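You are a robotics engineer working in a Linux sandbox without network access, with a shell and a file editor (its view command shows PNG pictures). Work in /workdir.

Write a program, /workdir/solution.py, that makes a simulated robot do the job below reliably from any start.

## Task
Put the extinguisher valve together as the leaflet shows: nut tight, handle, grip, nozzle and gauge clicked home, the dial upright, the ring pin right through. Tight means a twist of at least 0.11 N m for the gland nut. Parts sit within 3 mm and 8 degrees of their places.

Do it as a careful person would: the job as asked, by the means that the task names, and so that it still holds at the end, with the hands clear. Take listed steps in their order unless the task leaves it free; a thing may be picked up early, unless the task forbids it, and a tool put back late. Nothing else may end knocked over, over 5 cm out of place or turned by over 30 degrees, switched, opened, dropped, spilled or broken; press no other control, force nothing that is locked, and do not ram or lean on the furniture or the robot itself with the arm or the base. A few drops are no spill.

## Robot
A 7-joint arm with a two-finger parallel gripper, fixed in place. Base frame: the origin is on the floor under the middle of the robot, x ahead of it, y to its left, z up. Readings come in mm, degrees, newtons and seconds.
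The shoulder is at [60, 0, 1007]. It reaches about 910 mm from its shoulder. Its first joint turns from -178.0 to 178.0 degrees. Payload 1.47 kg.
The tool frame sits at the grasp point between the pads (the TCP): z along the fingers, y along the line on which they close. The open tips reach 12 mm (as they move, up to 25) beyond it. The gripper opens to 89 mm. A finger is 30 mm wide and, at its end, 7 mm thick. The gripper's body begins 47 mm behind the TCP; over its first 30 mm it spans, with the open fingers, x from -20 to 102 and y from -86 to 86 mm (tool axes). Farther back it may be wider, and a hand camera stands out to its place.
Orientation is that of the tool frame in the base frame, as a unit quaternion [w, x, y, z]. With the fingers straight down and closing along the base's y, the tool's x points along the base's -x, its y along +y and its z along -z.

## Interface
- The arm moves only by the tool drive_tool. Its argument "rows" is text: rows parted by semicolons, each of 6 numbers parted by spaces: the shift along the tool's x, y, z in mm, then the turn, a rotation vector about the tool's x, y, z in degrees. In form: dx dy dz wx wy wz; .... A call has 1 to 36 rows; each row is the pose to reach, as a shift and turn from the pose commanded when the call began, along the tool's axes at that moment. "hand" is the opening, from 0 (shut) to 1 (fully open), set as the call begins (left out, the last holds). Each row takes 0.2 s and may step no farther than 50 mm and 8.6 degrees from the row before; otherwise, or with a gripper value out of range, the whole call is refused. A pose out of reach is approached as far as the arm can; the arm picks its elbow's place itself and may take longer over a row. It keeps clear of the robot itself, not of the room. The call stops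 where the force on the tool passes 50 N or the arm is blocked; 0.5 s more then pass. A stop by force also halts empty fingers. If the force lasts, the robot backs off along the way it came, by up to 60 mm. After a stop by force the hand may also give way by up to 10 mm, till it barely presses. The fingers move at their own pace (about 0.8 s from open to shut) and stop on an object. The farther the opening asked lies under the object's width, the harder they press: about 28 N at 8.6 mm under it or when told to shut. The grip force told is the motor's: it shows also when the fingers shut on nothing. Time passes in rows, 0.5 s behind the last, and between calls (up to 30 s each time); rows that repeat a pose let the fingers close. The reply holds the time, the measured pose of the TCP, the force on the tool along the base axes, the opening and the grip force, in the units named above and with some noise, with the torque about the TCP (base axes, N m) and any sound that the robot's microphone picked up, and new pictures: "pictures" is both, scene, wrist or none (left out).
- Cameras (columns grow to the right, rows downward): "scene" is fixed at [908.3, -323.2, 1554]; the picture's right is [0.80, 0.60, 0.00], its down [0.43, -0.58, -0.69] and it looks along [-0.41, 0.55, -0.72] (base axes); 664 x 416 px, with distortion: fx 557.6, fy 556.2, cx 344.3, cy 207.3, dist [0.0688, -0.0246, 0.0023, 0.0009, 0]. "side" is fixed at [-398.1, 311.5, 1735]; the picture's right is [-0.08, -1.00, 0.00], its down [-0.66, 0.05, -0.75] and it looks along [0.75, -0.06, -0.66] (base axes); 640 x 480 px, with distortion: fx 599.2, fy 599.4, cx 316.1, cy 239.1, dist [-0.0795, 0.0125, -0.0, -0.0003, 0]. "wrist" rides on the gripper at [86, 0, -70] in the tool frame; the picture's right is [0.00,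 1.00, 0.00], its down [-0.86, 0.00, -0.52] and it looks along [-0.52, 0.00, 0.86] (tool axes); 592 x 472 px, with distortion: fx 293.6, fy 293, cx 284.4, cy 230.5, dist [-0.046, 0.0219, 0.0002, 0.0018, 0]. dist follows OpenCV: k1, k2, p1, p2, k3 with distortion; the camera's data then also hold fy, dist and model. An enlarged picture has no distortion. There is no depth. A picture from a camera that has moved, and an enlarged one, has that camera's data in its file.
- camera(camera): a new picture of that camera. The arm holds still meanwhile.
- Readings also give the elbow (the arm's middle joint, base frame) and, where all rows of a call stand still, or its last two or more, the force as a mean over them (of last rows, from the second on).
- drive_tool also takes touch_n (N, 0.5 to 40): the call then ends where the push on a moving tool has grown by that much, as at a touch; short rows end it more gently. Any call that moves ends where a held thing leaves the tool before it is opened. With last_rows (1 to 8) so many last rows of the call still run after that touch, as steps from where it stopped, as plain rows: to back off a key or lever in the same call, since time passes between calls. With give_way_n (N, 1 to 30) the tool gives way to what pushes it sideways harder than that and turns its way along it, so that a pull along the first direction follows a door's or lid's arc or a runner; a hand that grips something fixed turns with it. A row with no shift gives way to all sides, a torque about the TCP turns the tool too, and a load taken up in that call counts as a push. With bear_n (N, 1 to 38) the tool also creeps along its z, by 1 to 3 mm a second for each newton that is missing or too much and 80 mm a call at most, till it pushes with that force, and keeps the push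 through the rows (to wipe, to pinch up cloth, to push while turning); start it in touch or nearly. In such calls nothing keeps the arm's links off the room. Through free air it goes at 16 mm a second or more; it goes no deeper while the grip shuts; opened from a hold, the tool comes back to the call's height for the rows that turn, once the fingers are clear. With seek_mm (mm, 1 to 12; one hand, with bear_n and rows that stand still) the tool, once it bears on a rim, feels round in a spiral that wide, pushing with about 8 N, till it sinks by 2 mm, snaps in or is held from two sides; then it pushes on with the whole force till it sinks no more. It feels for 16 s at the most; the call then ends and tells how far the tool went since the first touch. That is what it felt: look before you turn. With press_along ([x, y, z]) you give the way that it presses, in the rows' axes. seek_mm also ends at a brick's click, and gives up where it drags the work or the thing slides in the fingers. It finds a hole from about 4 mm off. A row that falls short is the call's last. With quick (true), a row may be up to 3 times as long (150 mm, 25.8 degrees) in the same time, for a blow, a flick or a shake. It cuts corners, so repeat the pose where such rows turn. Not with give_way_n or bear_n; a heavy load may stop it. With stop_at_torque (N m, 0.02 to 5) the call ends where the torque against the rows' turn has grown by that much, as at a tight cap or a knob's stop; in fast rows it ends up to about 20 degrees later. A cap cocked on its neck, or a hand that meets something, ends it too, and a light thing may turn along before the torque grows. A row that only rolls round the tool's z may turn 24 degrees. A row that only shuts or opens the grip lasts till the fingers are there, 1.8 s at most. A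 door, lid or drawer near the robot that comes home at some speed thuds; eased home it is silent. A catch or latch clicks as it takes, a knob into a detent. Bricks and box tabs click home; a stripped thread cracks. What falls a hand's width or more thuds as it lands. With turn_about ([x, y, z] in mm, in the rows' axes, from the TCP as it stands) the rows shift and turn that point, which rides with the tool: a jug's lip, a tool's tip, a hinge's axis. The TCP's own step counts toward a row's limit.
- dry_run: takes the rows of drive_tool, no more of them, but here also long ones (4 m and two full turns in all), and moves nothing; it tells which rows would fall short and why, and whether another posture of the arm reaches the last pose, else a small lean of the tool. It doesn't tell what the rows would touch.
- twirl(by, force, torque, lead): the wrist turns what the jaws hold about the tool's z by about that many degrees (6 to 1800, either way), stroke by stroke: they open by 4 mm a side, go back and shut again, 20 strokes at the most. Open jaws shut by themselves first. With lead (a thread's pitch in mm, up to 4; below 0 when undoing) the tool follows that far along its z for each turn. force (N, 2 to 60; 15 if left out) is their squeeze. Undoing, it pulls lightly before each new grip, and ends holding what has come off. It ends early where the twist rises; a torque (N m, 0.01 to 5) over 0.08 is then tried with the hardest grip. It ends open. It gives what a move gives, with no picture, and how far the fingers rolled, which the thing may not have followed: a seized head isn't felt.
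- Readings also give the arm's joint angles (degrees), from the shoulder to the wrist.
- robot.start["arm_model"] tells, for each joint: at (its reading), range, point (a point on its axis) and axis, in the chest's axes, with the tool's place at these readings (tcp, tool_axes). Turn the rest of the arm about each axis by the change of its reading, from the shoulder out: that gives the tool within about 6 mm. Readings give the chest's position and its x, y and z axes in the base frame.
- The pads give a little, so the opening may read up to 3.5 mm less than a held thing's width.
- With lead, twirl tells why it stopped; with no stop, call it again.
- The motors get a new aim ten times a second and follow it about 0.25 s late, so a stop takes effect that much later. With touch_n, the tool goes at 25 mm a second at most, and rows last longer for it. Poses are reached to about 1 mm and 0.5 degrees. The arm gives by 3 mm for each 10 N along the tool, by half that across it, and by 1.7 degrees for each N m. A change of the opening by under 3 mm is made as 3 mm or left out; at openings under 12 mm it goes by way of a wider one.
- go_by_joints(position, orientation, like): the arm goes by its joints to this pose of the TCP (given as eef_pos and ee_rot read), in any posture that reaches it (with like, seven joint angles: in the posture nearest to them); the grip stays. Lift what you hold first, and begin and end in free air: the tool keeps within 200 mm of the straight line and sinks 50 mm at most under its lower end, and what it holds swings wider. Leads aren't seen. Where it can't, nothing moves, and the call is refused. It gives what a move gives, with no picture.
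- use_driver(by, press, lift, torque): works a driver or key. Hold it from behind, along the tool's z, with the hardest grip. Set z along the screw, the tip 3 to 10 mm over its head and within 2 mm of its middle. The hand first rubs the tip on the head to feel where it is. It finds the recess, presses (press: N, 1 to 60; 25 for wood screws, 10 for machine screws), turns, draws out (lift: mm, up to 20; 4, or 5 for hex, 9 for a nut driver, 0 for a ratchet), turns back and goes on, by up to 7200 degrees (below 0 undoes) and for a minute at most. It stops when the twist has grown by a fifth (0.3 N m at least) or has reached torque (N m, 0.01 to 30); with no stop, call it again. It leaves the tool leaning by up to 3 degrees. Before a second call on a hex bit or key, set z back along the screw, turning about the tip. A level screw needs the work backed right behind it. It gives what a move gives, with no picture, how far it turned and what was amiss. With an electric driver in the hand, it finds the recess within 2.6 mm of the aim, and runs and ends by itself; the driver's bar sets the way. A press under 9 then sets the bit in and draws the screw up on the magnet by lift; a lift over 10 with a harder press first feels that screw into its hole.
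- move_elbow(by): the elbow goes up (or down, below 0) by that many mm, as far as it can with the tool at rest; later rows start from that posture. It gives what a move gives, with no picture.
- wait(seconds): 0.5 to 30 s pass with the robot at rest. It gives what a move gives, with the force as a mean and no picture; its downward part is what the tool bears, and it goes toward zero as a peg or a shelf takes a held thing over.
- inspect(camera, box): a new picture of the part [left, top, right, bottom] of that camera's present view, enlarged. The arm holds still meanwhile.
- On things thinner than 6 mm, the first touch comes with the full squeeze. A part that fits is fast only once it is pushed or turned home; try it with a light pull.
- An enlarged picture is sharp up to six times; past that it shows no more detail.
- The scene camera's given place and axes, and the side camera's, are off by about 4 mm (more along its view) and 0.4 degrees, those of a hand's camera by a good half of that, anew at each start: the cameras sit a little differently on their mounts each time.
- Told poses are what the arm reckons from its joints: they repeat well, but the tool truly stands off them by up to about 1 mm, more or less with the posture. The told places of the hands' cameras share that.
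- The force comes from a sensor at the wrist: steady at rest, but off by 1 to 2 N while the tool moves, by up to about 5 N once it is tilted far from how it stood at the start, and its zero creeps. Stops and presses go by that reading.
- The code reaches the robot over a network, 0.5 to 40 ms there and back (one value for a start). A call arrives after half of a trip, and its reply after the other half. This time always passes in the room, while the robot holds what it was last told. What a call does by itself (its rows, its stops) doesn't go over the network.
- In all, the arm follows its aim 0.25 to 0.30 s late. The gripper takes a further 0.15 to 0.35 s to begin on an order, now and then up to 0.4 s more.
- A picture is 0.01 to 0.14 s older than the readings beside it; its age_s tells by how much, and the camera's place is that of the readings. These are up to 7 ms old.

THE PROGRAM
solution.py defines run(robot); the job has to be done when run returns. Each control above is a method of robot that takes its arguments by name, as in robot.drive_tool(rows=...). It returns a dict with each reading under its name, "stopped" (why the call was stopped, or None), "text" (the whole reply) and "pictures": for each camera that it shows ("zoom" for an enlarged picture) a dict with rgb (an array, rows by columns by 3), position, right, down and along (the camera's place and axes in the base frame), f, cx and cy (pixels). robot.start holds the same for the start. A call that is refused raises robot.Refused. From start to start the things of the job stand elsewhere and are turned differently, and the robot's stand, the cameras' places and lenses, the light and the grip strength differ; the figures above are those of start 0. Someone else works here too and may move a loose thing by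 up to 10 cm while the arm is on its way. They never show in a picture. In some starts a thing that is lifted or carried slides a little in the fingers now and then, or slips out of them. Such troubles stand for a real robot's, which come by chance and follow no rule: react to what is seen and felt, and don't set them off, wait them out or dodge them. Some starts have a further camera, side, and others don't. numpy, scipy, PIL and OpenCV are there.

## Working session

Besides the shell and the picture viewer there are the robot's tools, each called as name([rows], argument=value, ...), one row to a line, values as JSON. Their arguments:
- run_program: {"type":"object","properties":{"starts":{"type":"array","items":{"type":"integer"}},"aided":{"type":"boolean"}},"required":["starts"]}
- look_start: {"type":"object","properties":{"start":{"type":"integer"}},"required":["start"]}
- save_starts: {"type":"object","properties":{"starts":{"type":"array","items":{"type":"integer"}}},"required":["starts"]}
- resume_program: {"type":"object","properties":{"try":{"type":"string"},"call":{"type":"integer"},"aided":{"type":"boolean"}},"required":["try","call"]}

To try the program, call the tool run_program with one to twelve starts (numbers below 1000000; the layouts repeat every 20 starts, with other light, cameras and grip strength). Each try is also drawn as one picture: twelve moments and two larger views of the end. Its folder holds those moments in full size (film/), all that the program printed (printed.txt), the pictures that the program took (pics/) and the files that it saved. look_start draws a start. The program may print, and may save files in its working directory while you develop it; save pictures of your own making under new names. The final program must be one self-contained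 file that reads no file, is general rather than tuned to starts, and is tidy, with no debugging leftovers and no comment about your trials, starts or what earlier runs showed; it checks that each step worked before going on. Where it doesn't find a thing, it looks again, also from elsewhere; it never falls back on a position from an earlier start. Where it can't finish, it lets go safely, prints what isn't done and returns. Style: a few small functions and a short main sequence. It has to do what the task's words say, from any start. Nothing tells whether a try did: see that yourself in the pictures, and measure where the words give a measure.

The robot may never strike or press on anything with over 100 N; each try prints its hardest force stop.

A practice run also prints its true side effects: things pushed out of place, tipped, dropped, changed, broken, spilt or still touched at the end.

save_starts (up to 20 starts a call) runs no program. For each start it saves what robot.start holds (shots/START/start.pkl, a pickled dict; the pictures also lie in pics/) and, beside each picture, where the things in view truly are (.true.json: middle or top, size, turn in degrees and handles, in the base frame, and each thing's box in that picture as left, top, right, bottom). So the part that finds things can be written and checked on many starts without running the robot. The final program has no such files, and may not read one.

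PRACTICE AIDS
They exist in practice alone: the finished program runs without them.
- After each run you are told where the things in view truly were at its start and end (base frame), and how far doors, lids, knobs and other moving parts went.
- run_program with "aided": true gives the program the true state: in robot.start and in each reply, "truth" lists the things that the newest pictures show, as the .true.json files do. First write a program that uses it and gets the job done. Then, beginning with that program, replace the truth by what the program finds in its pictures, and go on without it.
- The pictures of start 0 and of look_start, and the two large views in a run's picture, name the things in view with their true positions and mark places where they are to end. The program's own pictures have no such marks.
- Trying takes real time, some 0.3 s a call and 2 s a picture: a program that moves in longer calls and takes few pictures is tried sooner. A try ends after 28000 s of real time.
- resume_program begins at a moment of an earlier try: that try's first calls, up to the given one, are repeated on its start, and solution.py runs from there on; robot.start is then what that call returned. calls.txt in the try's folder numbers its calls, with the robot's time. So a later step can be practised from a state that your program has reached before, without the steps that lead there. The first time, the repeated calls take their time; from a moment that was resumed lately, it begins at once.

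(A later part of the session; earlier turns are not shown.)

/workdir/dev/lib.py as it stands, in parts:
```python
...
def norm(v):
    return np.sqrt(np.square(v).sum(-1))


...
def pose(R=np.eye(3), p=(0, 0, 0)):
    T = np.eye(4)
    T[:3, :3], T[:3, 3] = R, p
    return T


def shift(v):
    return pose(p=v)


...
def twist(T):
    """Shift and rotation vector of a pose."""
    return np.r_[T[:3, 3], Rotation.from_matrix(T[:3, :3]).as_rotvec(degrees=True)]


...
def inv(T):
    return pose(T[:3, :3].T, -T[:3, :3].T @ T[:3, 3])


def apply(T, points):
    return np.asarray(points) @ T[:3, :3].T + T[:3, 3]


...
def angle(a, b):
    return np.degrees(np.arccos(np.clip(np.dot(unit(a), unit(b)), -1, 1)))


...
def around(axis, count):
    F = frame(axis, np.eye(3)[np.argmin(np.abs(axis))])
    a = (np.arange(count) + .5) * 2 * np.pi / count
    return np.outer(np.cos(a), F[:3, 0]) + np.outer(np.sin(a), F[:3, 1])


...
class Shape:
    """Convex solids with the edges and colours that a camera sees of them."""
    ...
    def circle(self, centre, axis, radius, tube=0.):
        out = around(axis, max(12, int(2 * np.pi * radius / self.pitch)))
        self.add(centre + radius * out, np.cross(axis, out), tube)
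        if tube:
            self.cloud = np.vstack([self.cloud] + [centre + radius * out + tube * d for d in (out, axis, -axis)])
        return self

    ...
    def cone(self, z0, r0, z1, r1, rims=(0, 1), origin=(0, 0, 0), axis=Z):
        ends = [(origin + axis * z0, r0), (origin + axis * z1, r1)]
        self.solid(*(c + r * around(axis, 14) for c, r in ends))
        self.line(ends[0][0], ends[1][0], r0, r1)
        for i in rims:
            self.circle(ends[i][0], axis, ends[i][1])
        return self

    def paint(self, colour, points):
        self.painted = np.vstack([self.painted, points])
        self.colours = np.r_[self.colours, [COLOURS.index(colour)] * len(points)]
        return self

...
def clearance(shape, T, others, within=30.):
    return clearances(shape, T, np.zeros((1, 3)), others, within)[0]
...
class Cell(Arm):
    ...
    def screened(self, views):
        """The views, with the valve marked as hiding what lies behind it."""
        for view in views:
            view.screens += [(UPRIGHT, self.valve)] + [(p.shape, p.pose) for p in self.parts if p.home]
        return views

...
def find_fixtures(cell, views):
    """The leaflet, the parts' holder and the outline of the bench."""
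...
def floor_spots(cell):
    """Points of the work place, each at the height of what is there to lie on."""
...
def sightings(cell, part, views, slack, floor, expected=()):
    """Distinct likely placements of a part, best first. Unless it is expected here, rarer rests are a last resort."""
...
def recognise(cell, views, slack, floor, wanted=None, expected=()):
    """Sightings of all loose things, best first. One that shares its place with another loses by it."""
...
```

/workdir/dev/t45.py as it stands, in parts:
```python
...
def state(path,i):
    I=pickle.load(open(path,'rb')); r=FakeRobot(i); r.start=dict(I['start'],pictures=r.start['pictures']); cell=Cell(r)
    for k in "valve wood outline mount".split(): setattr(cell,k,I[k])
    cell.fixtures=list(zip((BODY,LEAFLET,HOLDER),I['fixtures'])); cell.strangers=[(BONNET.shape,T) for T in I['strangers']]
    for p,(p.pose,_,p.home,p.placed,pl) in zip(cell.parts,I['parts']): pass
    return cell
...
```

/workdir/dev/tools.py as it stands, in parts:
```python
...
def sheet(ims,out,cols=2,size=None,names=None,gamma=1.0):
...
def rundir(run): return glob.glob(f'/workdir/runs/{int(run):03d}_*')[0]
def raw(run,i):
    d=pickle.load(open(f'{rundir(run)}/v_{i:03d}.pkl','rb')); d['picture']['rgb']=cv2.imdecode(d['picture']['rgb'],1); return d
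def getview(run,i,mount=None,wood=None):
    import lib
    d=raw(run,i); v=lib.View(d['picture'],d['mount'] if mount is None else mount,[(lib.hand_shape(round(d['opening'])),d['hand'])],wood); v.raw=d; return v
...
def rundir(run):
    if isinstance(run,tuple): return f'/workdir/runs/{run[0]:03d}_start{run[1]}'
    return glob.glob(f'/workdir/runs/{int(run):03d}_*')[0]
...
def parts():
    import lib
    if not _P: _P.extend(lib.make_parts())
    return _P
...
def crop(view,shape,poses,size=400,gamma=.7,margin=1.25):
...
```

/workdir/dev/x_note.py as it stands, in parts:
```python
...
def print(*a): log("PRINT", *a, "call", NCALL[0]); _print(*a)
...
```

```bash
cd /workdir; sed -n '40,175p' runs/052_start123/log.txt | grep -E "picture|CHECK|DRAG|PLAN|PRINT" | awk '{printf "%s ", $0} END{print ""}' | sed 's/  */ /g' | cut -c1-1500; cat > /tmp/t.py <<'EOF'
from tools import *
ims=[raw((52,123),k)['picture']['rgb'] for k in (22,23,56,57,58)]+[raw((52,137),k)['picture']['rgb'] for k in (26,27,40,41)]
sheet(ims,'/workdir/v/a.png',3,(500,400),names=['123:%d'%k for k in (22,23,56,57,58)]+['137:%d'%k for k in (26,27,40,41)])
EOF
dev/py /tmp/t.py
```

```text
 41 [picture 15] 43 [picture 16] 45 [picture 17] 58 [picture 18] 60 [picture 19] 62 [picture 20] 64 [picture 21] CHECKPOINT spring 64 68 [picture 22] 72 [picture 23] 75 [picture 24] 77 [picture 25] 79 [picture 26] 81 [picture 27] 83 [picture 28] 85 [picture 29] 88 [picture 30] 90 [picture 31] 92 [picture 32] 94 [picture 33] 96 [picture 34] 98 [picture 35] 102 [picture 36] 106 [picture 37] 110 [picture 38] 114 [picture 39] 118 [picture 40] 122 [picture 41] 125 [picture 42] 127 [picture 43] 129 [picture 44] 131 [picture 45] 133 [picture 46] 135 [picture 47] 137 [picture 48] 139 [picture 49] 141 [picture 50] 143 [picture 51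] 145 [picture 52] 147 [picture 53] 150 [picture 54] 154 [picture 55] DRAG call 154 CHECKPOINT spring 163 168 [picture 56] 
```

View /workdir/v/a.png

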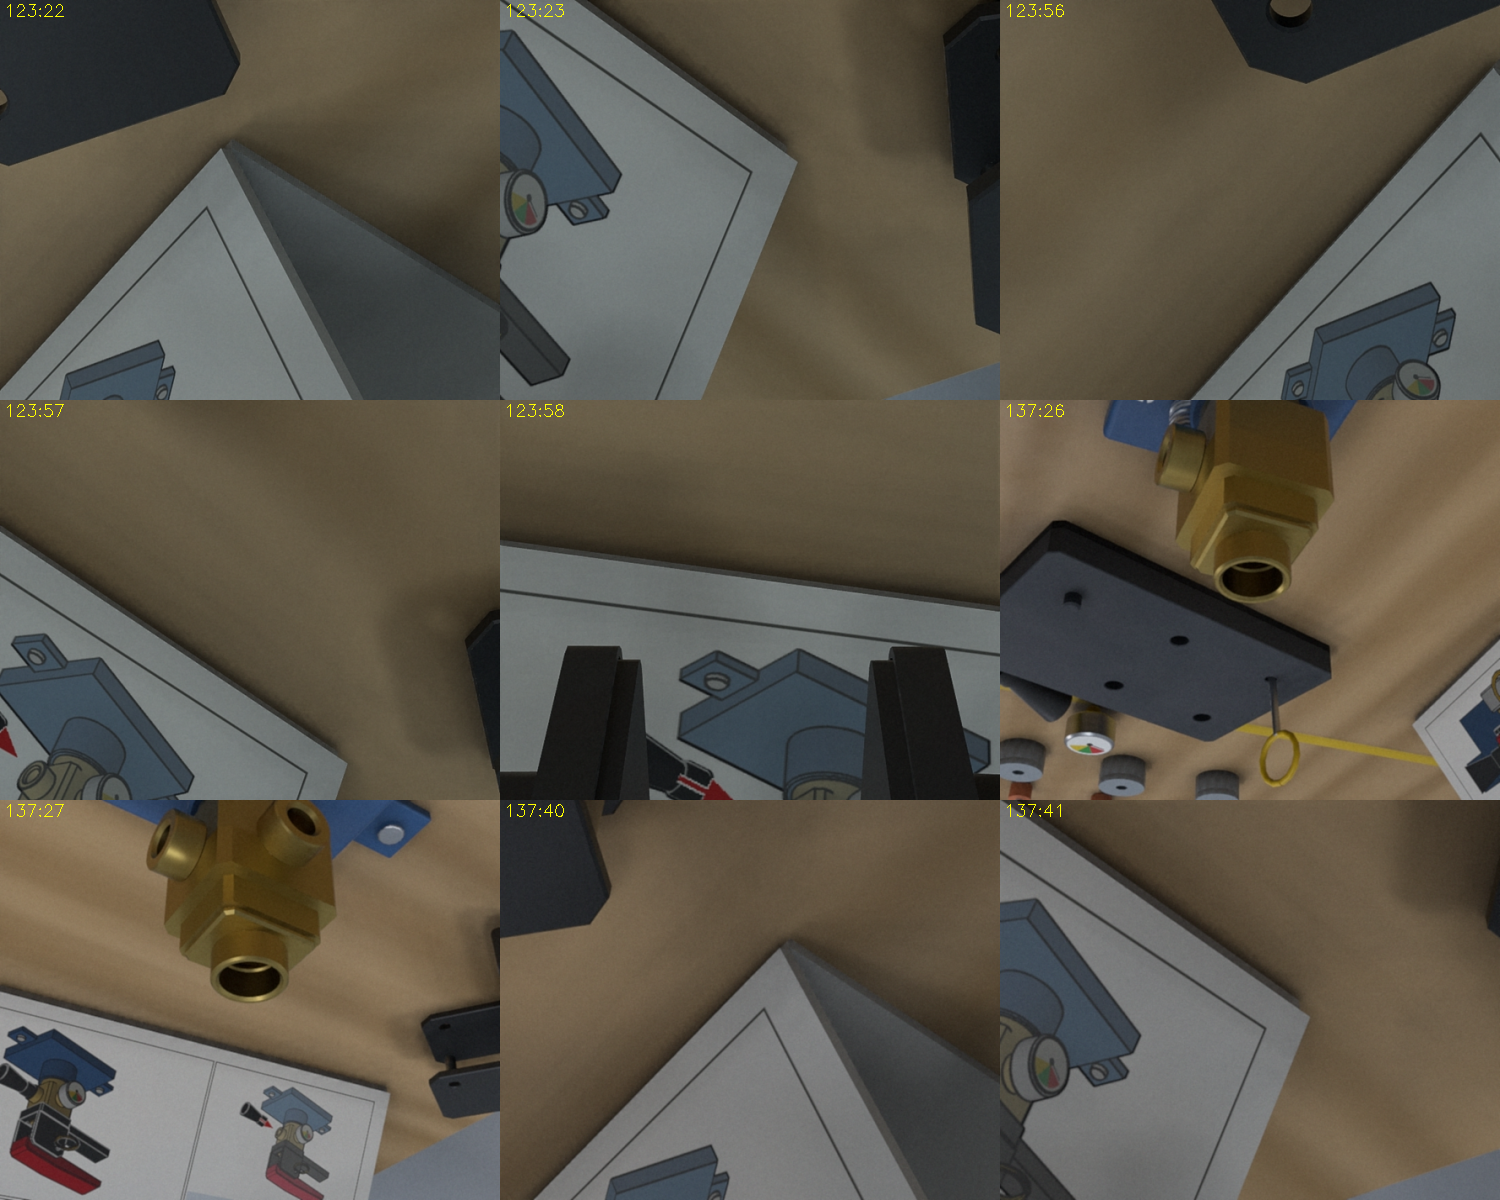

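```bash
cd /workdir; cat dev/t14.py dev/t16.py; sed -n '1,70p' runs/052_start123/log.txt | grep -E "picture" | tail -14 | awk '{printf "%s ", $0}'; ls runs/052_start123/c_*
```

```text
"""t14.py RUN START CHECKPOINT FIRSTPIC [sheet]: replay a survey"""
from tools import *
import lib
from lib import *
def load_cell(run,start,c):
    I=pickle.load(open(f'{rundir((run,start))}/c_{c}.pkl','rb'))
    cell=Cell(FakeRobot(start))
    for k in "valve wood outline in_hand aim".split(): setattr(cell,k,I[k])
    cell.mount=I["mount"] if "mount" in I else I["mounts"]["wrist"]
    cell.fixtures=list(zip((BODY,LEAFLET,HOLDER),I["fixtures"])); cell.strangers=[(BONNET.shape,T) for T in I["strangers"]]
    for p,(p.pose,p.rest,p.home,p.placed,pl) in zip(cell.parts,I["parts"]): pass
    return cell
if __name__=='__main__':
    run,start,c,p0=map(int,sys.argv[1:5])
    cell=load_cell(run,start,c)
    views=cell.screened([getview((run,start),k,None,cell.wood) for k in range(p0,p0+12)])
    if len(sys.argv)>5: sheet([v.rgb for v in views],'v/a.png',4,(400,320),list(range(p0,p0+12)))
    find_fixtures(cell,views)
    print('outline',len(cell.outline),[apply(inv(cell.valve),T[:3,3]).round(0) for _,T in cell.fixtures])
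    fl=apply(inv(cell.valve),floor_spots(cell)); print(fl.min(0),fl.max(0))
    for f in recognise(cell,views,3,floor_spots(cell)): print(f.part.name,f.rest,'%.2f'%f.score,apply(inv(cell.valve),f.middle).round(0))
    print({t['name']:apply(inv(cell.valve),t['centre']).round(0).tolist() for t in views[0].raw['truth']})
"""t16.py RUN START CHECKPOINT PIC PART: replay an examine"""
from tools import *
import lib
from lib import *
from t14 import load_cell
run,start,c,k,pi=map(int,sys.argv[1:6])
cell=load_cell(run,start,c); part=cell.parts[pi]
M=cell.mount@nudge(np.array(eval(os.environ.get('M','[0]*6'))))
views=[getview((run,start),j,M,cell.wood) for j in (k,k+1)]
t=[t for t in views[0].raw['truth'] if (sys.argv[6] if sys.argv[6:] else part.name.split()[-1]) in t['name'] and not t['name'].startswith('tap')][0]; middle=np.array(t['centre']); print(t)
floor=floor_spots(cell); floor=floor[norm((floor-middle)[:,:2])<part.shape.radius+20]
views=cell.screened(views)
for n,rest,spots in trials(cell,part,views,floor) if os.environ.get('V') else ():
    print('rest',n,len(spots),[('%.2f'%s,(apply(T,part.shape.middle)-middle).round(0).tolist(),round(clearance(part.shape,T,cell.fixtures,0),1)) for s,T in search(part.shape,part.placements(rest,max(16,int(part.shape.radius))),spots,views,2.4)])
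F=recognise(cell,views,2.4,floor,part,[part.pose] if part.pose is not None and not os.environ.get("NOPRIOR") else [shift(9000*X)])
for f in F: print(f.part.name,f.rest,'%.2f'%f.score,(f.middle-middle).round(1),'tilt %.1f'%angle(f.pose[:3,2],Z))
F=F[:4]
if F: sheet([crop(v,f.part.shape,[f.pose],350,margin=1.6) for v in views for f in F],'v/a.png',len(F),names=['%s %d %.2f'%(f.part.name,f.rest,f.score) for v in views for f in F])
if os.environ.get('ALL'):
    for T in [part.pose]+[f.pose for f in F[:1]]:
        print('start tilt %.1f'%angle(T[:3,2],Z),(apply(T,part.shape.middle)-middle).round(1))
        for play in ((3, 3, .6, 0, 0, 8),(3, 3, 3, 6, 6, 6)):
            U,s=matched(part.shape,T,views,play,cell.fixtures[2:]); print(play,'%.2f'%s,'tilt %.1f'%angle(U[:3,2],Z),(apply(U,part.shape.middle)-middle).round(1))
    28 [picture 9]     31 [picture 10]     33 [picture 11]     35 [picture 12]     37 [picture 13]     39 [picture 14]     41 [picture 15]     43 [picture 16]     45 [picture 17]     58 [picture 18]     60 [picture 19]     62 [picture 20]     64 [picture 21]     68 [picture 22] runs/052_start123/c_163.pkl
runs/052_start123/c_182.pkl
runs/052_start123/c_201.pkl
runs/052_start123/c_263.pkl
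runs/052_start123/c_295.pkl
runs/052_start123/c_323.pkl
runs/052_start123/c_356.pkl
runs/052_start123/c_371.pkl
runs/052_start123/c_395.pkl
runs/052_start123/c_430.pkl
runs/052_start123/c_441.pkl
runs/052_start123/c_543.pkl
runs/052_start123/c_567.pkl
runs/052_start123/c_606.pkl
runs/052_start123/c_64.pkl
runs/052_start123/c_658.pkl
runs/052_start123/c_695.pkl
runs/052_start123/c_743.pkl
runs/052_start123/c_766.pkl
```

```bash
cd /workdir; cat > dev/t46.py <<'EOF'
"""t46.py RUN START CHECKPOINT FIRSTPIC...: replay surveys, list the sightings of the first loose part"""
from t45 import *
run,start,c=map(int,sys.argv[1:4])
for p0 in map(int,sys.argv[4:]):
    cell=state(f'{rundir((run,start))}/c_{c}.pkl',start)
    views=cell.screened([getview((run,start),k,None,cell.wood) for k in range(p0,p0+12)])
    find_fixtures(cell,views); L=inv(cell.valve)@cell.fixtures[1][1]
    print('pics',p0,'leaflet',twist(L).round(1),'holder',[twist(inv(cell.valve)@T).round(1) for _,T in cell.fixtures[2:]])
    F=recognise(cell,views,3,floor_spots(cell))
    print('  ',[('%.2f'%f.score,apply(inv(cell.valve),f.middle).round(0).tolist(),int(angle(f.pose[:3,2],Z)),round(float(clearance(f.part.shape,f.pose,cell.fixtures,9)),1)) for f in F if f.part is cell.parts[0]])
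    t=[t for v in views for t in v.raw['truth'] if 'spring' in t['name']]; c0=np.array(t[-1]['centre']); print('   truth',apply(inv(cell.valve),c0).round(0),len(t))
    sheet([crop(v,cell.parts[0].shape,[shift(c0-12*Z)],200,margin=2.5) for v in views],'/workdir/v/s%d_%d.png'%(start,p0),12)
EOF
dev/py dev/t46.py 52 123 64 10 24 42; dev/py dev/t46.py 52 137 78 28; dev/py -c "
import cv2,numpy as np
a=[cv2.imread('/workdir/v/s%s.png'%k) for k in ('123_10','123_24','123_42','137_28')]
cv2.imwrite('/workdir/v/a.png',cv2.resize(np.vstack(a),None,fx=.8,fy=.8))"
```

```text
pics 10 leaflet [ 50.  177.    0.    0.   -0.    5.4] holder [array([168.4, -31. ,  -0.1,  -0. ,  -0. , 179.3])]
   [('0.64', [-169.0, 159.0, 12.0], 0, 1.4), ('0.61', [92.0, 4.0, 7.0], 89, 8.6), ('0.57', [-173.0, 179.0, 12.0], 0, 2.8)]
   truth [490.  -9.  17.] 14
pics 24 leaflet [ 40.  177.    0.    0.   -0.    4.2] holder [array([168.9, -31. ,  -0.2,  -0. ,  -0. , 179.3])]
   [('0.60', [-151.0, 154.0, 7.0], 89, 1.0), ('0.56', [-168.0, 158.0, 11.0], 0, -1.9), ('0.41', [358.0, 130.0, 7.0], 90, 9.0)]
   truth [490.  -9.  17.] 14
pics 42 leaflet [ 35.  177.    0.    0.   -0.    5.4] holder [array([168.7, -30.7,  -0.1,  -0. ,  -0. , 179.3])]
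   [('0.68', [-99.0, 161.0, 11.0], 0, -1.7), ('0.65', [93.0, 4.0, 7.0], 90, 9.0), ('0.55', [-70.0, 163.0, 11.0], 0, -1.4), ('0.54', [-166.0, 155.0, 12.0], 0, -2.4)]
   truth [490.  51.  17.] 18
pics 28 leaflet [ 15.  181.    0.   -0.   -0.    5.4] holder [array([191.6,  18.3,  -0.2,  -0. ,  -0. , 161.8])]
   [('0.65', [-183.0, 162.0, 7.0], 90, -3.8), ('0.46', [24.0, -11.0, 17.0], 89, -2.2), ('0.40', [-203.0, 198.0, 12.0], 0, -3.5)]
   truth [491.  -9.  17.] 14
```

View /workdir/v/a.png

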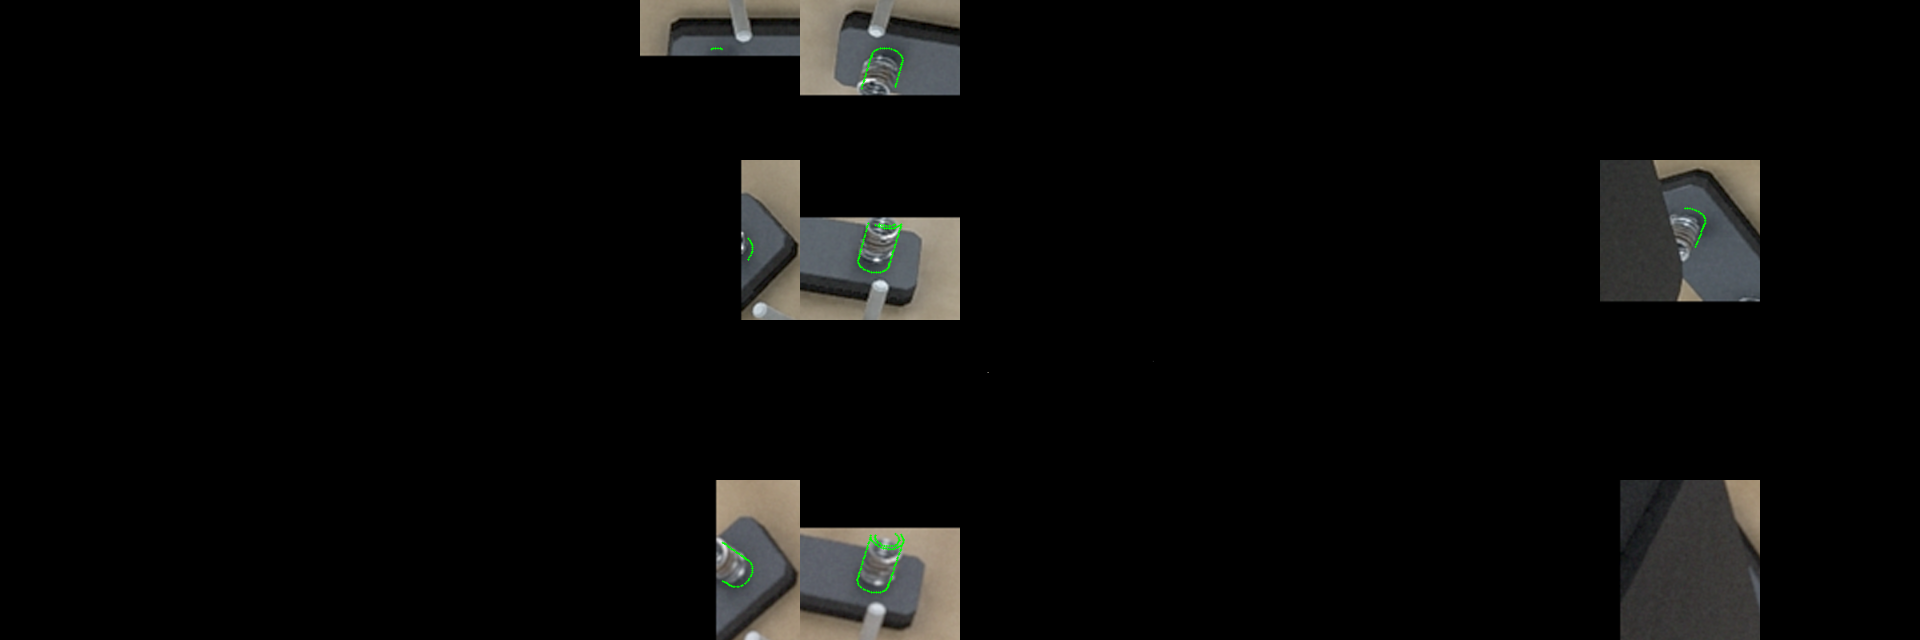

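```bash
cd /workdir; grep -B9 -A3 "met something as it was set" runs/052_start123/log.txt | cut -c1-230; cat dev/x_drop.py
```

```text
    412 [drive] t=857.1 r=743 [-32.1  96.3 241.3] w 46.0 F [-0.7  0.4  0.7] | [ -0. 117. 219.] 90/150.0 tool [ -8.6 -34.4  26.7]   
    413 [go_by] t=860.4 r=746 [ 37.2 102.3 243.9] w 46.0 F [ 0.1  1.2 -0.7] | [ -0. 121. 227.] 1/-150.0 tool [ -9.  -35.3  27.1]   
    414 [drive] t=868.1 r=751 [ 36.1 101.5  65.9] w 46.0 F [-0.   1.  -0.9] | [ -1. 120.  50.] 1/-150.0 tool [ -9.2 -34.9  26.7]   
    415 [picture 106]
  inhand handle p106 0.96 moved [-0.  -0.  -0.9] turn [-0.   0.1  0. ] err [-0.3  0.8  1. ] tilt 1/1
    416 [drive] t=869.2 r=752 [ 35.9 101.4  64.2] w 46.0 F [-0.1  1.3 -1. ] | [ -1. 120.  48.] 1/-150.0 tool [ -8.8 -34.8  26.8]   
    417 [drive] t=870.2 r=753 [ 36.7 102.3  64.4] w 46.0 F [-0.1  1.1 -0.8] | [ -0. 120.  48.] 0/-150.0 tool [ -9.1 -34.2  26.7]   
    418 [drive] t=871.6 r=754 [ 36.2 101.4  58.7] w 46.0 F [-0.3  1.2 -1.3] | [ -1. 119.  42.] 0/-150.0 tool [ -9.4 -34.3  27.3]  stopped in row 4: the force on the tool changed by as much a 
    419 [drive] t=872.8 r=755 [ 36.6 101.6  54.7] w 46.0 F [-0.2  1.3 -0.9] | [ -0. 120.  38.] 0/-150.0 tool [ -8.5 -34.7  26.9]  stopped in row 3: the force on the tool changed by as much a 
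PRINT the handle met something as it was set down; trying again call 419
    420 [drive] t=874.5 r=757 [ 35.3 101.6 149.4] w 46.0 F [-0.   1.5 -1.1] | [ -1. 120. 133.] 0/-150.0 tool [ -8.5 -34.6  26.4]   
    421 [go_by] t=878.7 r=761 [-142.3   94.   146.8] w 46.0 F [-0.3  0.3 -1.4] | [-159.   59.  124.] 90/1.0 tool [ -9.2 -34.9  27.1]   
    422 [drive] t=882.6 r=764 [-143.3   94.1   63.9] w 46.0 F [-0.5  0.3 -1.2] | [-160.   59.   41.] 90/0.0 tool [ -9.3 -35.   27.2]   
--
    487 [drive] t=1018.3 r=870 [-220.9   52.6  193.5] w 46.0 F [-0.6  0.3 -1.2] | [-233.   17.  169.] 90/5.0 tool [ 8.4 34.9 27.4]   
    488 [go_by] t=1023.0 r=874 [ 25.8  85.9 192. ] w 46.0 F [-0.3  0.3 -1.3] | [  2. 120. 177.] 0/179.0 tool [ 7.8 34.4 27.5]   
    489 [drive] t=1028.7 r=878 [24.8 85.8 65. ] w 46.0 F [-0.1  0.4 -0.9] | [  1. 120.  50.] 0/180.0 tool [ 7.6 34.7 27.2]   
    490 [picture 128]
  inhand handle p128 0.74 moved [ 0.6 -0.  -0.4] turn [-0.2 -0.1 -0. ] err [0.7 0.8 0.8] tilt 0/0
    491 [drive] t=1029.8 r=880 [23.7 86.1 63.8] w 46.0 F [-0.3  0.3 -1.1] | [ -1. 120.  48.] 0/180.0 tool [ 7.7 34.4 28.5]   
    492 [drive] t=1030.8 r=881 [24.5 86.9 63.5] w 46.0 F [-0.4  0.2 -1.2] | [ -0. 121.  48.] 1/180.0 tool [ 7.9 34.5 28.2]   
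    493 [drive] t=1032.5 r=882 [24.  86.4 53. ] w 46.0 F [-0.2  0.3 -1.3] | [ -0. 120.  38.] 1/180.0 tool [ 7.9 34.  27.5]  stopped in row 6: the force on the tool changed by as much a 
    494 [drive] t=1033.7 r=883 [24.  86.1 50. ] w 46.0 F [-0.5  0.2 -1.3] | [ -0. 120.  35.] 1/180.0 tool [ 7.9 34.3 27.5]  stopped in row 3: the force on the tool changed by as much a 
PRINT the handle met something as it was set down; trying again call 494
    495 [drive] t=1036.2 r=886 [ 24.8  86.5 243.4] w 46.0 F [-0.3  0.2 -1.4] | [  1. 120. 228.] 1/180.0 tool [ 7.4 33.9 27.7]   
    496 [go_by] t=1039.6 r=889 [-196.9   53.9  243.6] w 46.0 F [-0.8  1.9  0.4] | [-160.   61.  220.] 90/125.0 tool [ 7.9 34.4 27. ]   
    497 [drive] t=1047.3 r=895 [-196.6   53.5   64.9] w 46.0 F [-1.   1.8  0.5] | [-159.   60.   41.] 90/125.0 tool [ 7.5 34.6 27.9]   
_take, DROPPED = take, set()
def take(cell, part):
    _take(cell, part)
    if part.name in DROPPED: return
    DROPPED.add(part.name)
    rng = np.random.default_rng(int(abs(cell.valve[0, 3]) * 100) + len(DROPPED) + 100)
    spots = apply(cell.valve, grid(range(-220, 261, 20), range(-120, 101, 20))); spots = spots[cell.from_edge(spots) > 85]
    room = np.min([norm(spots[:, None, :2] - apply(T, shape.cloud[::4])[:, :2]).min(1) for shape, T in cell.things(part)], 0)
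    spot = spots[np.argmax(np.minimum(room, part.shape.radius + 25) + rng.uniform(0, 15, len(spots)))]
    Us = [stood(part, pose(Rotation.random(random_state=rng).as_matrix()), spot + 20 * Z) for _ in range(160)]
    if part.name in ("gauge", "gland nut"): Us.sort(key=lambda U: U[2, 2])
    if part.name in ("stem",): Us.sort(key=lambda U: abs(U[2, 2] - .2))
    hands = [U @ inv(cell.in_hand) for U in Us]
    q, s = cell.chain.postures(hands, cell.table)
    ok = [i for i in range(160) if s[i] < 5 and cell.lowest(hands[i]) > 10 and cell.gap(hands[i], 20) >= 15]
    if not ok: return
    cell.travel(hands[ok[0]], q[ok[0]]); cell.fingers(min(88, cell.opening + 25)); cell.advance(Z, 90)
    t = truth_of(part); log("DROPPED", part.name, apply(inv(cell.valve), t["centre"]).round(), t.get("tilt"), "call", NCALL[0]); cell.fingers(0)
```

```bash
cd /workdir; cat > dev/t47.py <<'EOF'
"""t47.py: spring models on logged first surveys: true score against the best false one; leaflet pose"""
from t45 import *
import re
def variant(zs):
    shape = Shape(1).cone(.5, 6.9, 23.5, 6.9).circle(.5 * Z, Z, 5.1).circle(23.5 * Z, Z, 5.1)
    for z in zs: shape.circle(z*Z,Z,6.9)
    shape.paint("bright", [6.9 * d + z * Z for z in (6, 12, 18) for d in around(Z, 10)])
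    return shape.paint("bright", [6 * d + z * Z for z in (.5, 23.5) for d in around(Z, 8)])
VAR=[variant(z) for z in ((),(7,12,17),(5,8.5,12,15.5,19))]
cases=[(52,123,64,10),(52,123,64,24),(52,123,64,42),(52,137,78,28)]
for d in sorted(glob.glob('/workdir/runs/03[16]_start*')+glob.glob('/workdir/runs/05[12]_start*')):
    r,s=map(int,re.findall(r'(\d+)_start(\d+)',d)[0]); c=min(int(f.split('_')[-1][:-4]) for f in glob.glob(d+'/c_*.pkl'))
    if (r,s)!=(52,123): cases.append((r,s,c,10))
for r,s,c,p0 in cases[int(sys.argv[1])::2]:
    cell=state(f'{rundir((r,s))}/c_{c}.pkl',s)
    views=cell.screened([getview((r,s),k,None,cell.wood) for k in range(p0,p0+12)])
    t=[t for v in views for t in v.raw['truth'] if t['name']=='valve spring']; c0=np.array(t[-1]['centre'])
    floor=floor_spots(cell); o='%d/%d:%d tilt %d'%(r,s,p0,t[-1].get('tilt',0))
    for shape in VAR:
        p=cell.parts[0]; p.shape=shape
        F=sightings(cell,p,views,3,floor)
        true=[f for f in F if norm(f.middle-c0)<8]; false=[f for f in F if norm(f.middle-c0)>20]
        o+=' | %.2f e%.1f / %s'%(true[0].score if true else 0,norm(true[0].middle-c0) if true else 0,'%.2f %s'%(false[0].score,apply(inv(cell.valve),false[0].middle)[:2].round().astype(int)) if false else '-')
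    print(o,flush=True)
EOF
(dev/py dev/t47.py 0 > /tmp/m1.txt & dev/py dev/t47.py 1 > /tmp/m2.txt; wait); cat /tmp/m1.txt /tmp/m2.txt
```

```text
52/123:10 tilt 90 | 0.61 e0.9 / 0.64 [-169  159] | 0.00 e0.0 / 0.62 [-169  158] | 0.00 e0.0 / 0.58 [-165  152]
52/123:42 tilt 90 | 0.66 e1.2 / 0.58 [ 99 108] | 0.00 e0.0 / 0.61 [113 107] | 0.00 e0.0 / 0.62 [113 107]
31/10:10 tilt 0 | 0.82 e1.4 / 0.58 [297 133] | 0.80 e1.4 / 0.56 [297 133] | 0.80 e1.1 / 0.64 [352 107]
31/4:10 tilt 0 | 0.70 e0.7 / 0.64 [278 154] | 0.71 e1.0 / 0.61 [348 -26] | 0.68 e1.3 / 0.62 [348 -26]
31/8:10 tilt 0 | 0.80 e1.6 / 0.61 [171 101] | 0.76 e1.7 / 0.59 [157 107] | 0.74 e1.8 / 0.60 [348  42]
36/41:10 tilt 0 | 0.78 e1.1 / 0.61 [217 102] | 0.73 e1.0 / 0.59 [217 104] | 0.71 e1.0 / 0.61 [348  41]
36/52:10 tilt 90 | 0.67 e3.6 / 0.66 [265 106] | 0.68 e3.6 / 0.66 [265 107] | 0.69 e1.2 / 0.65 [265 106]
36/54:10 tilt 0 | 0.81 e0.8 / 0.54 [157  62] | 0.81 e1.2 / 0.50 [157  62] | 0.80 e1.2 / 0.52 [-106  -22]
51/121:10 tilt 0 | 0.73 e1.7 / 0.59 [227 115] | 0.69 e1.6 / 0.62 [346 -26] | 0.68 e1.8 / 0.64 [346 -26]
51/126:10 tilt 0 | 0.86 e1.8 / 0.64 [97 80] | 0.83 e1.9 / 0.60 [97 80] | 0.82 e1.9 / 0.60 [97 80]
51/132:10 tilt 90 | 0.74 e1.9 / 0.66 [265 107] | 0.74 e1.8 / 0.67 [265 106] | 0.74 e1.9 / 0.65 [265 107]
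51/138:10 tilt 0 | 0.74 e0.2 / 0.55 [300   8] | 0.72 e0.3 / 0.49 [312   4] | 0.71 e0.6 / 0.49 [312   4]
52/125:10 tilt 0 | 0.77 e1.6 / 0.65 [305  53] | 0.75 e1.8 / 0.62 [304  52] | 0.75 e1.5 / 0.65 [304  52]
52/134:10 tilt 0 | 0.86 e1.1 / 0.61 [286 200] | 0.87 e2.0 / 0.54 [156  49] | 0.86 e1.9 / 0.54 [-107  -21]
52/138:10 tilt 0 | 0.68 e1.1 / 0.56 [301   9] | 0.66 e1.2 / 0.55 [300   7] | 0.66 e1.1 / 0.58 [300   7]
52/123:24 tilt 90 | 0.00 e0.0 / 0.63 [ 99 107] | 0.00 e0.0 / 0.65 [110 102] | 0.00 e0.0 / 0.64 [110 102]
52/137:28 tilt 0 | 0.46 e7.8 / 0.66 [277  12] | 0.47 e7.8 / 0.66 [277  11] | 0.48 e7.8 / 0.65 [277  12]
31/11:10 tilt 0 | 0.83 e1.5 / 0.60 [163  96] | 0.79 e1.5 / 0.65 [351 107] | 0.79 e1.4 / 0.66 [351 107]
31/6:10 tilt 0 | 0.85 e0.9 / 0.63 [97 79] | 0.82 e0.6 / 0.63 [98 79] | 0.78 e0.7 / 0.66 [98 79]
31/9:10 tilt 0 | 0.82 e2.1 / 0.71 [301  62] | 0.80 e2.2 / 0.62 [307  60] | 0.78 e2.2 / 0.62 [307  60]
36/47:10 tilt 0 | 0.84 e2.5 / 0.64 [151 119] | 0.80 e2.4 / 0.62 [150 119] | 0.79 e2.4 / 0.56 [161 111]
36/53:10 tilt 0 | 0.83 e1.5 / 0.64 [293  44] | 0.81 e1.6 / 0.65 [292  44] | 0.80 e1.6 / 0.65 [292  43]
36/58:10 tilt 0 | 0.81 e0.8 / 0.61 [300   7] | 0.81 e0.8 / 0.66 [297  -4] | 0.77 e1.3 / 0.65 [299  -5]
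51/125:10 tilt 0 | 0.76 e2.2 / 0.66 [305  52] | 0.71 e2.2 / 0.63 [305  54] | 0.73 e2.2 / 0.64 [305  54]
51/128:10 tilt 0 | 0.80 e2.1 / 0.64 [158 104] | 0.76 e2.3 / 0.58 [158 107] | 0.76 e2.3 / 0.59 [172 101]
51/134:10 tilt 0 | 0.86 e0.8 / 0.58 [156  60] | 0.82 e1.0 / 0.56 [156  49] | 0.83 e0.9 / 0.58 [351 -20]
52/118:10 tilt 0 | 0.73 e1.0 / 0.61 [300   8] | 0.70 e1.0 / 0.57 [300   8] | 0.68 e1.0 / 0.58 [300   8]
52/133:10 tilt 0 | 0.80 e0.8 / 0.68 [295  33] | 0.79 e0.6 / 0.65 [295  33] | 0.80 e0.8 / 0.67 [295  37]
52/137:10 tilt 0 | 0.80 e1.7 / 0.56 [291  15] | 0.79 e1.6 / 0.56 [291  16] | 0.79 e1.1 / 0.64 [278   5]
```

```bash
cd /workdir; wc -l src/*.py; ls dev
```

```text
  244 src/1_geometry.py
  147 src/2_models.py
  252 src/3_vision.py
  185 src/4_arm.py
  181 src/5_parts.py
  123 src/6_cell.py
  242 src/7_find.py
  122 src/8_plan.py
  328 src/9_job.py
 1824 total
base0.py
body.pkl
body2.pkl
build.sh
calls.sh
e1.py
e10.py
e11.py
e12.py
e13.py
e14.py
e15.py
e16.py
e17.py
e18.py
e19.py
e2.py
e3.py
e4.py
e5.py
e6.py
e7.py
e8.py
e9.py
ed.py
ends.py
ex.py
final.py
final_v4.txt
final_v5.txt
g1.py
k1.py
kin1.py
lib.py
m1.py
m2.py
m3.py
m4.py
m5.py
mock.py
mock2.py
odd.py
pics.py
py
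seeks.py
seg.sh
show.sh
slides.py
snaps.py
t1.py
t10.py
t11.py
t12.py
t13.py
t14.py
t15.py
t16.py
t17.py
t18.py
t19.py
t2.py
t20.py
t21.py
t22.py
t23.py
t24.py
t25.py
t26.py
t27.py
t28.py
t29.py
t3.py
t30.py
t31.py
t32.py
t33.py
t34.py
t35.py
t36.py
t37.py
t38.py
t39.py
t4.py
t40.py
t41.py
t42.py
t43.py
t44.py
t45.py
t46.py
t47.py
t5.py
t6.py
t7.py
t8.py
t9.py
tools.py
tq.sh
vis0.py
x_common.py
x_dial.py
x_drop.py
x_drop2.py
x_log.py
x_note.py
```

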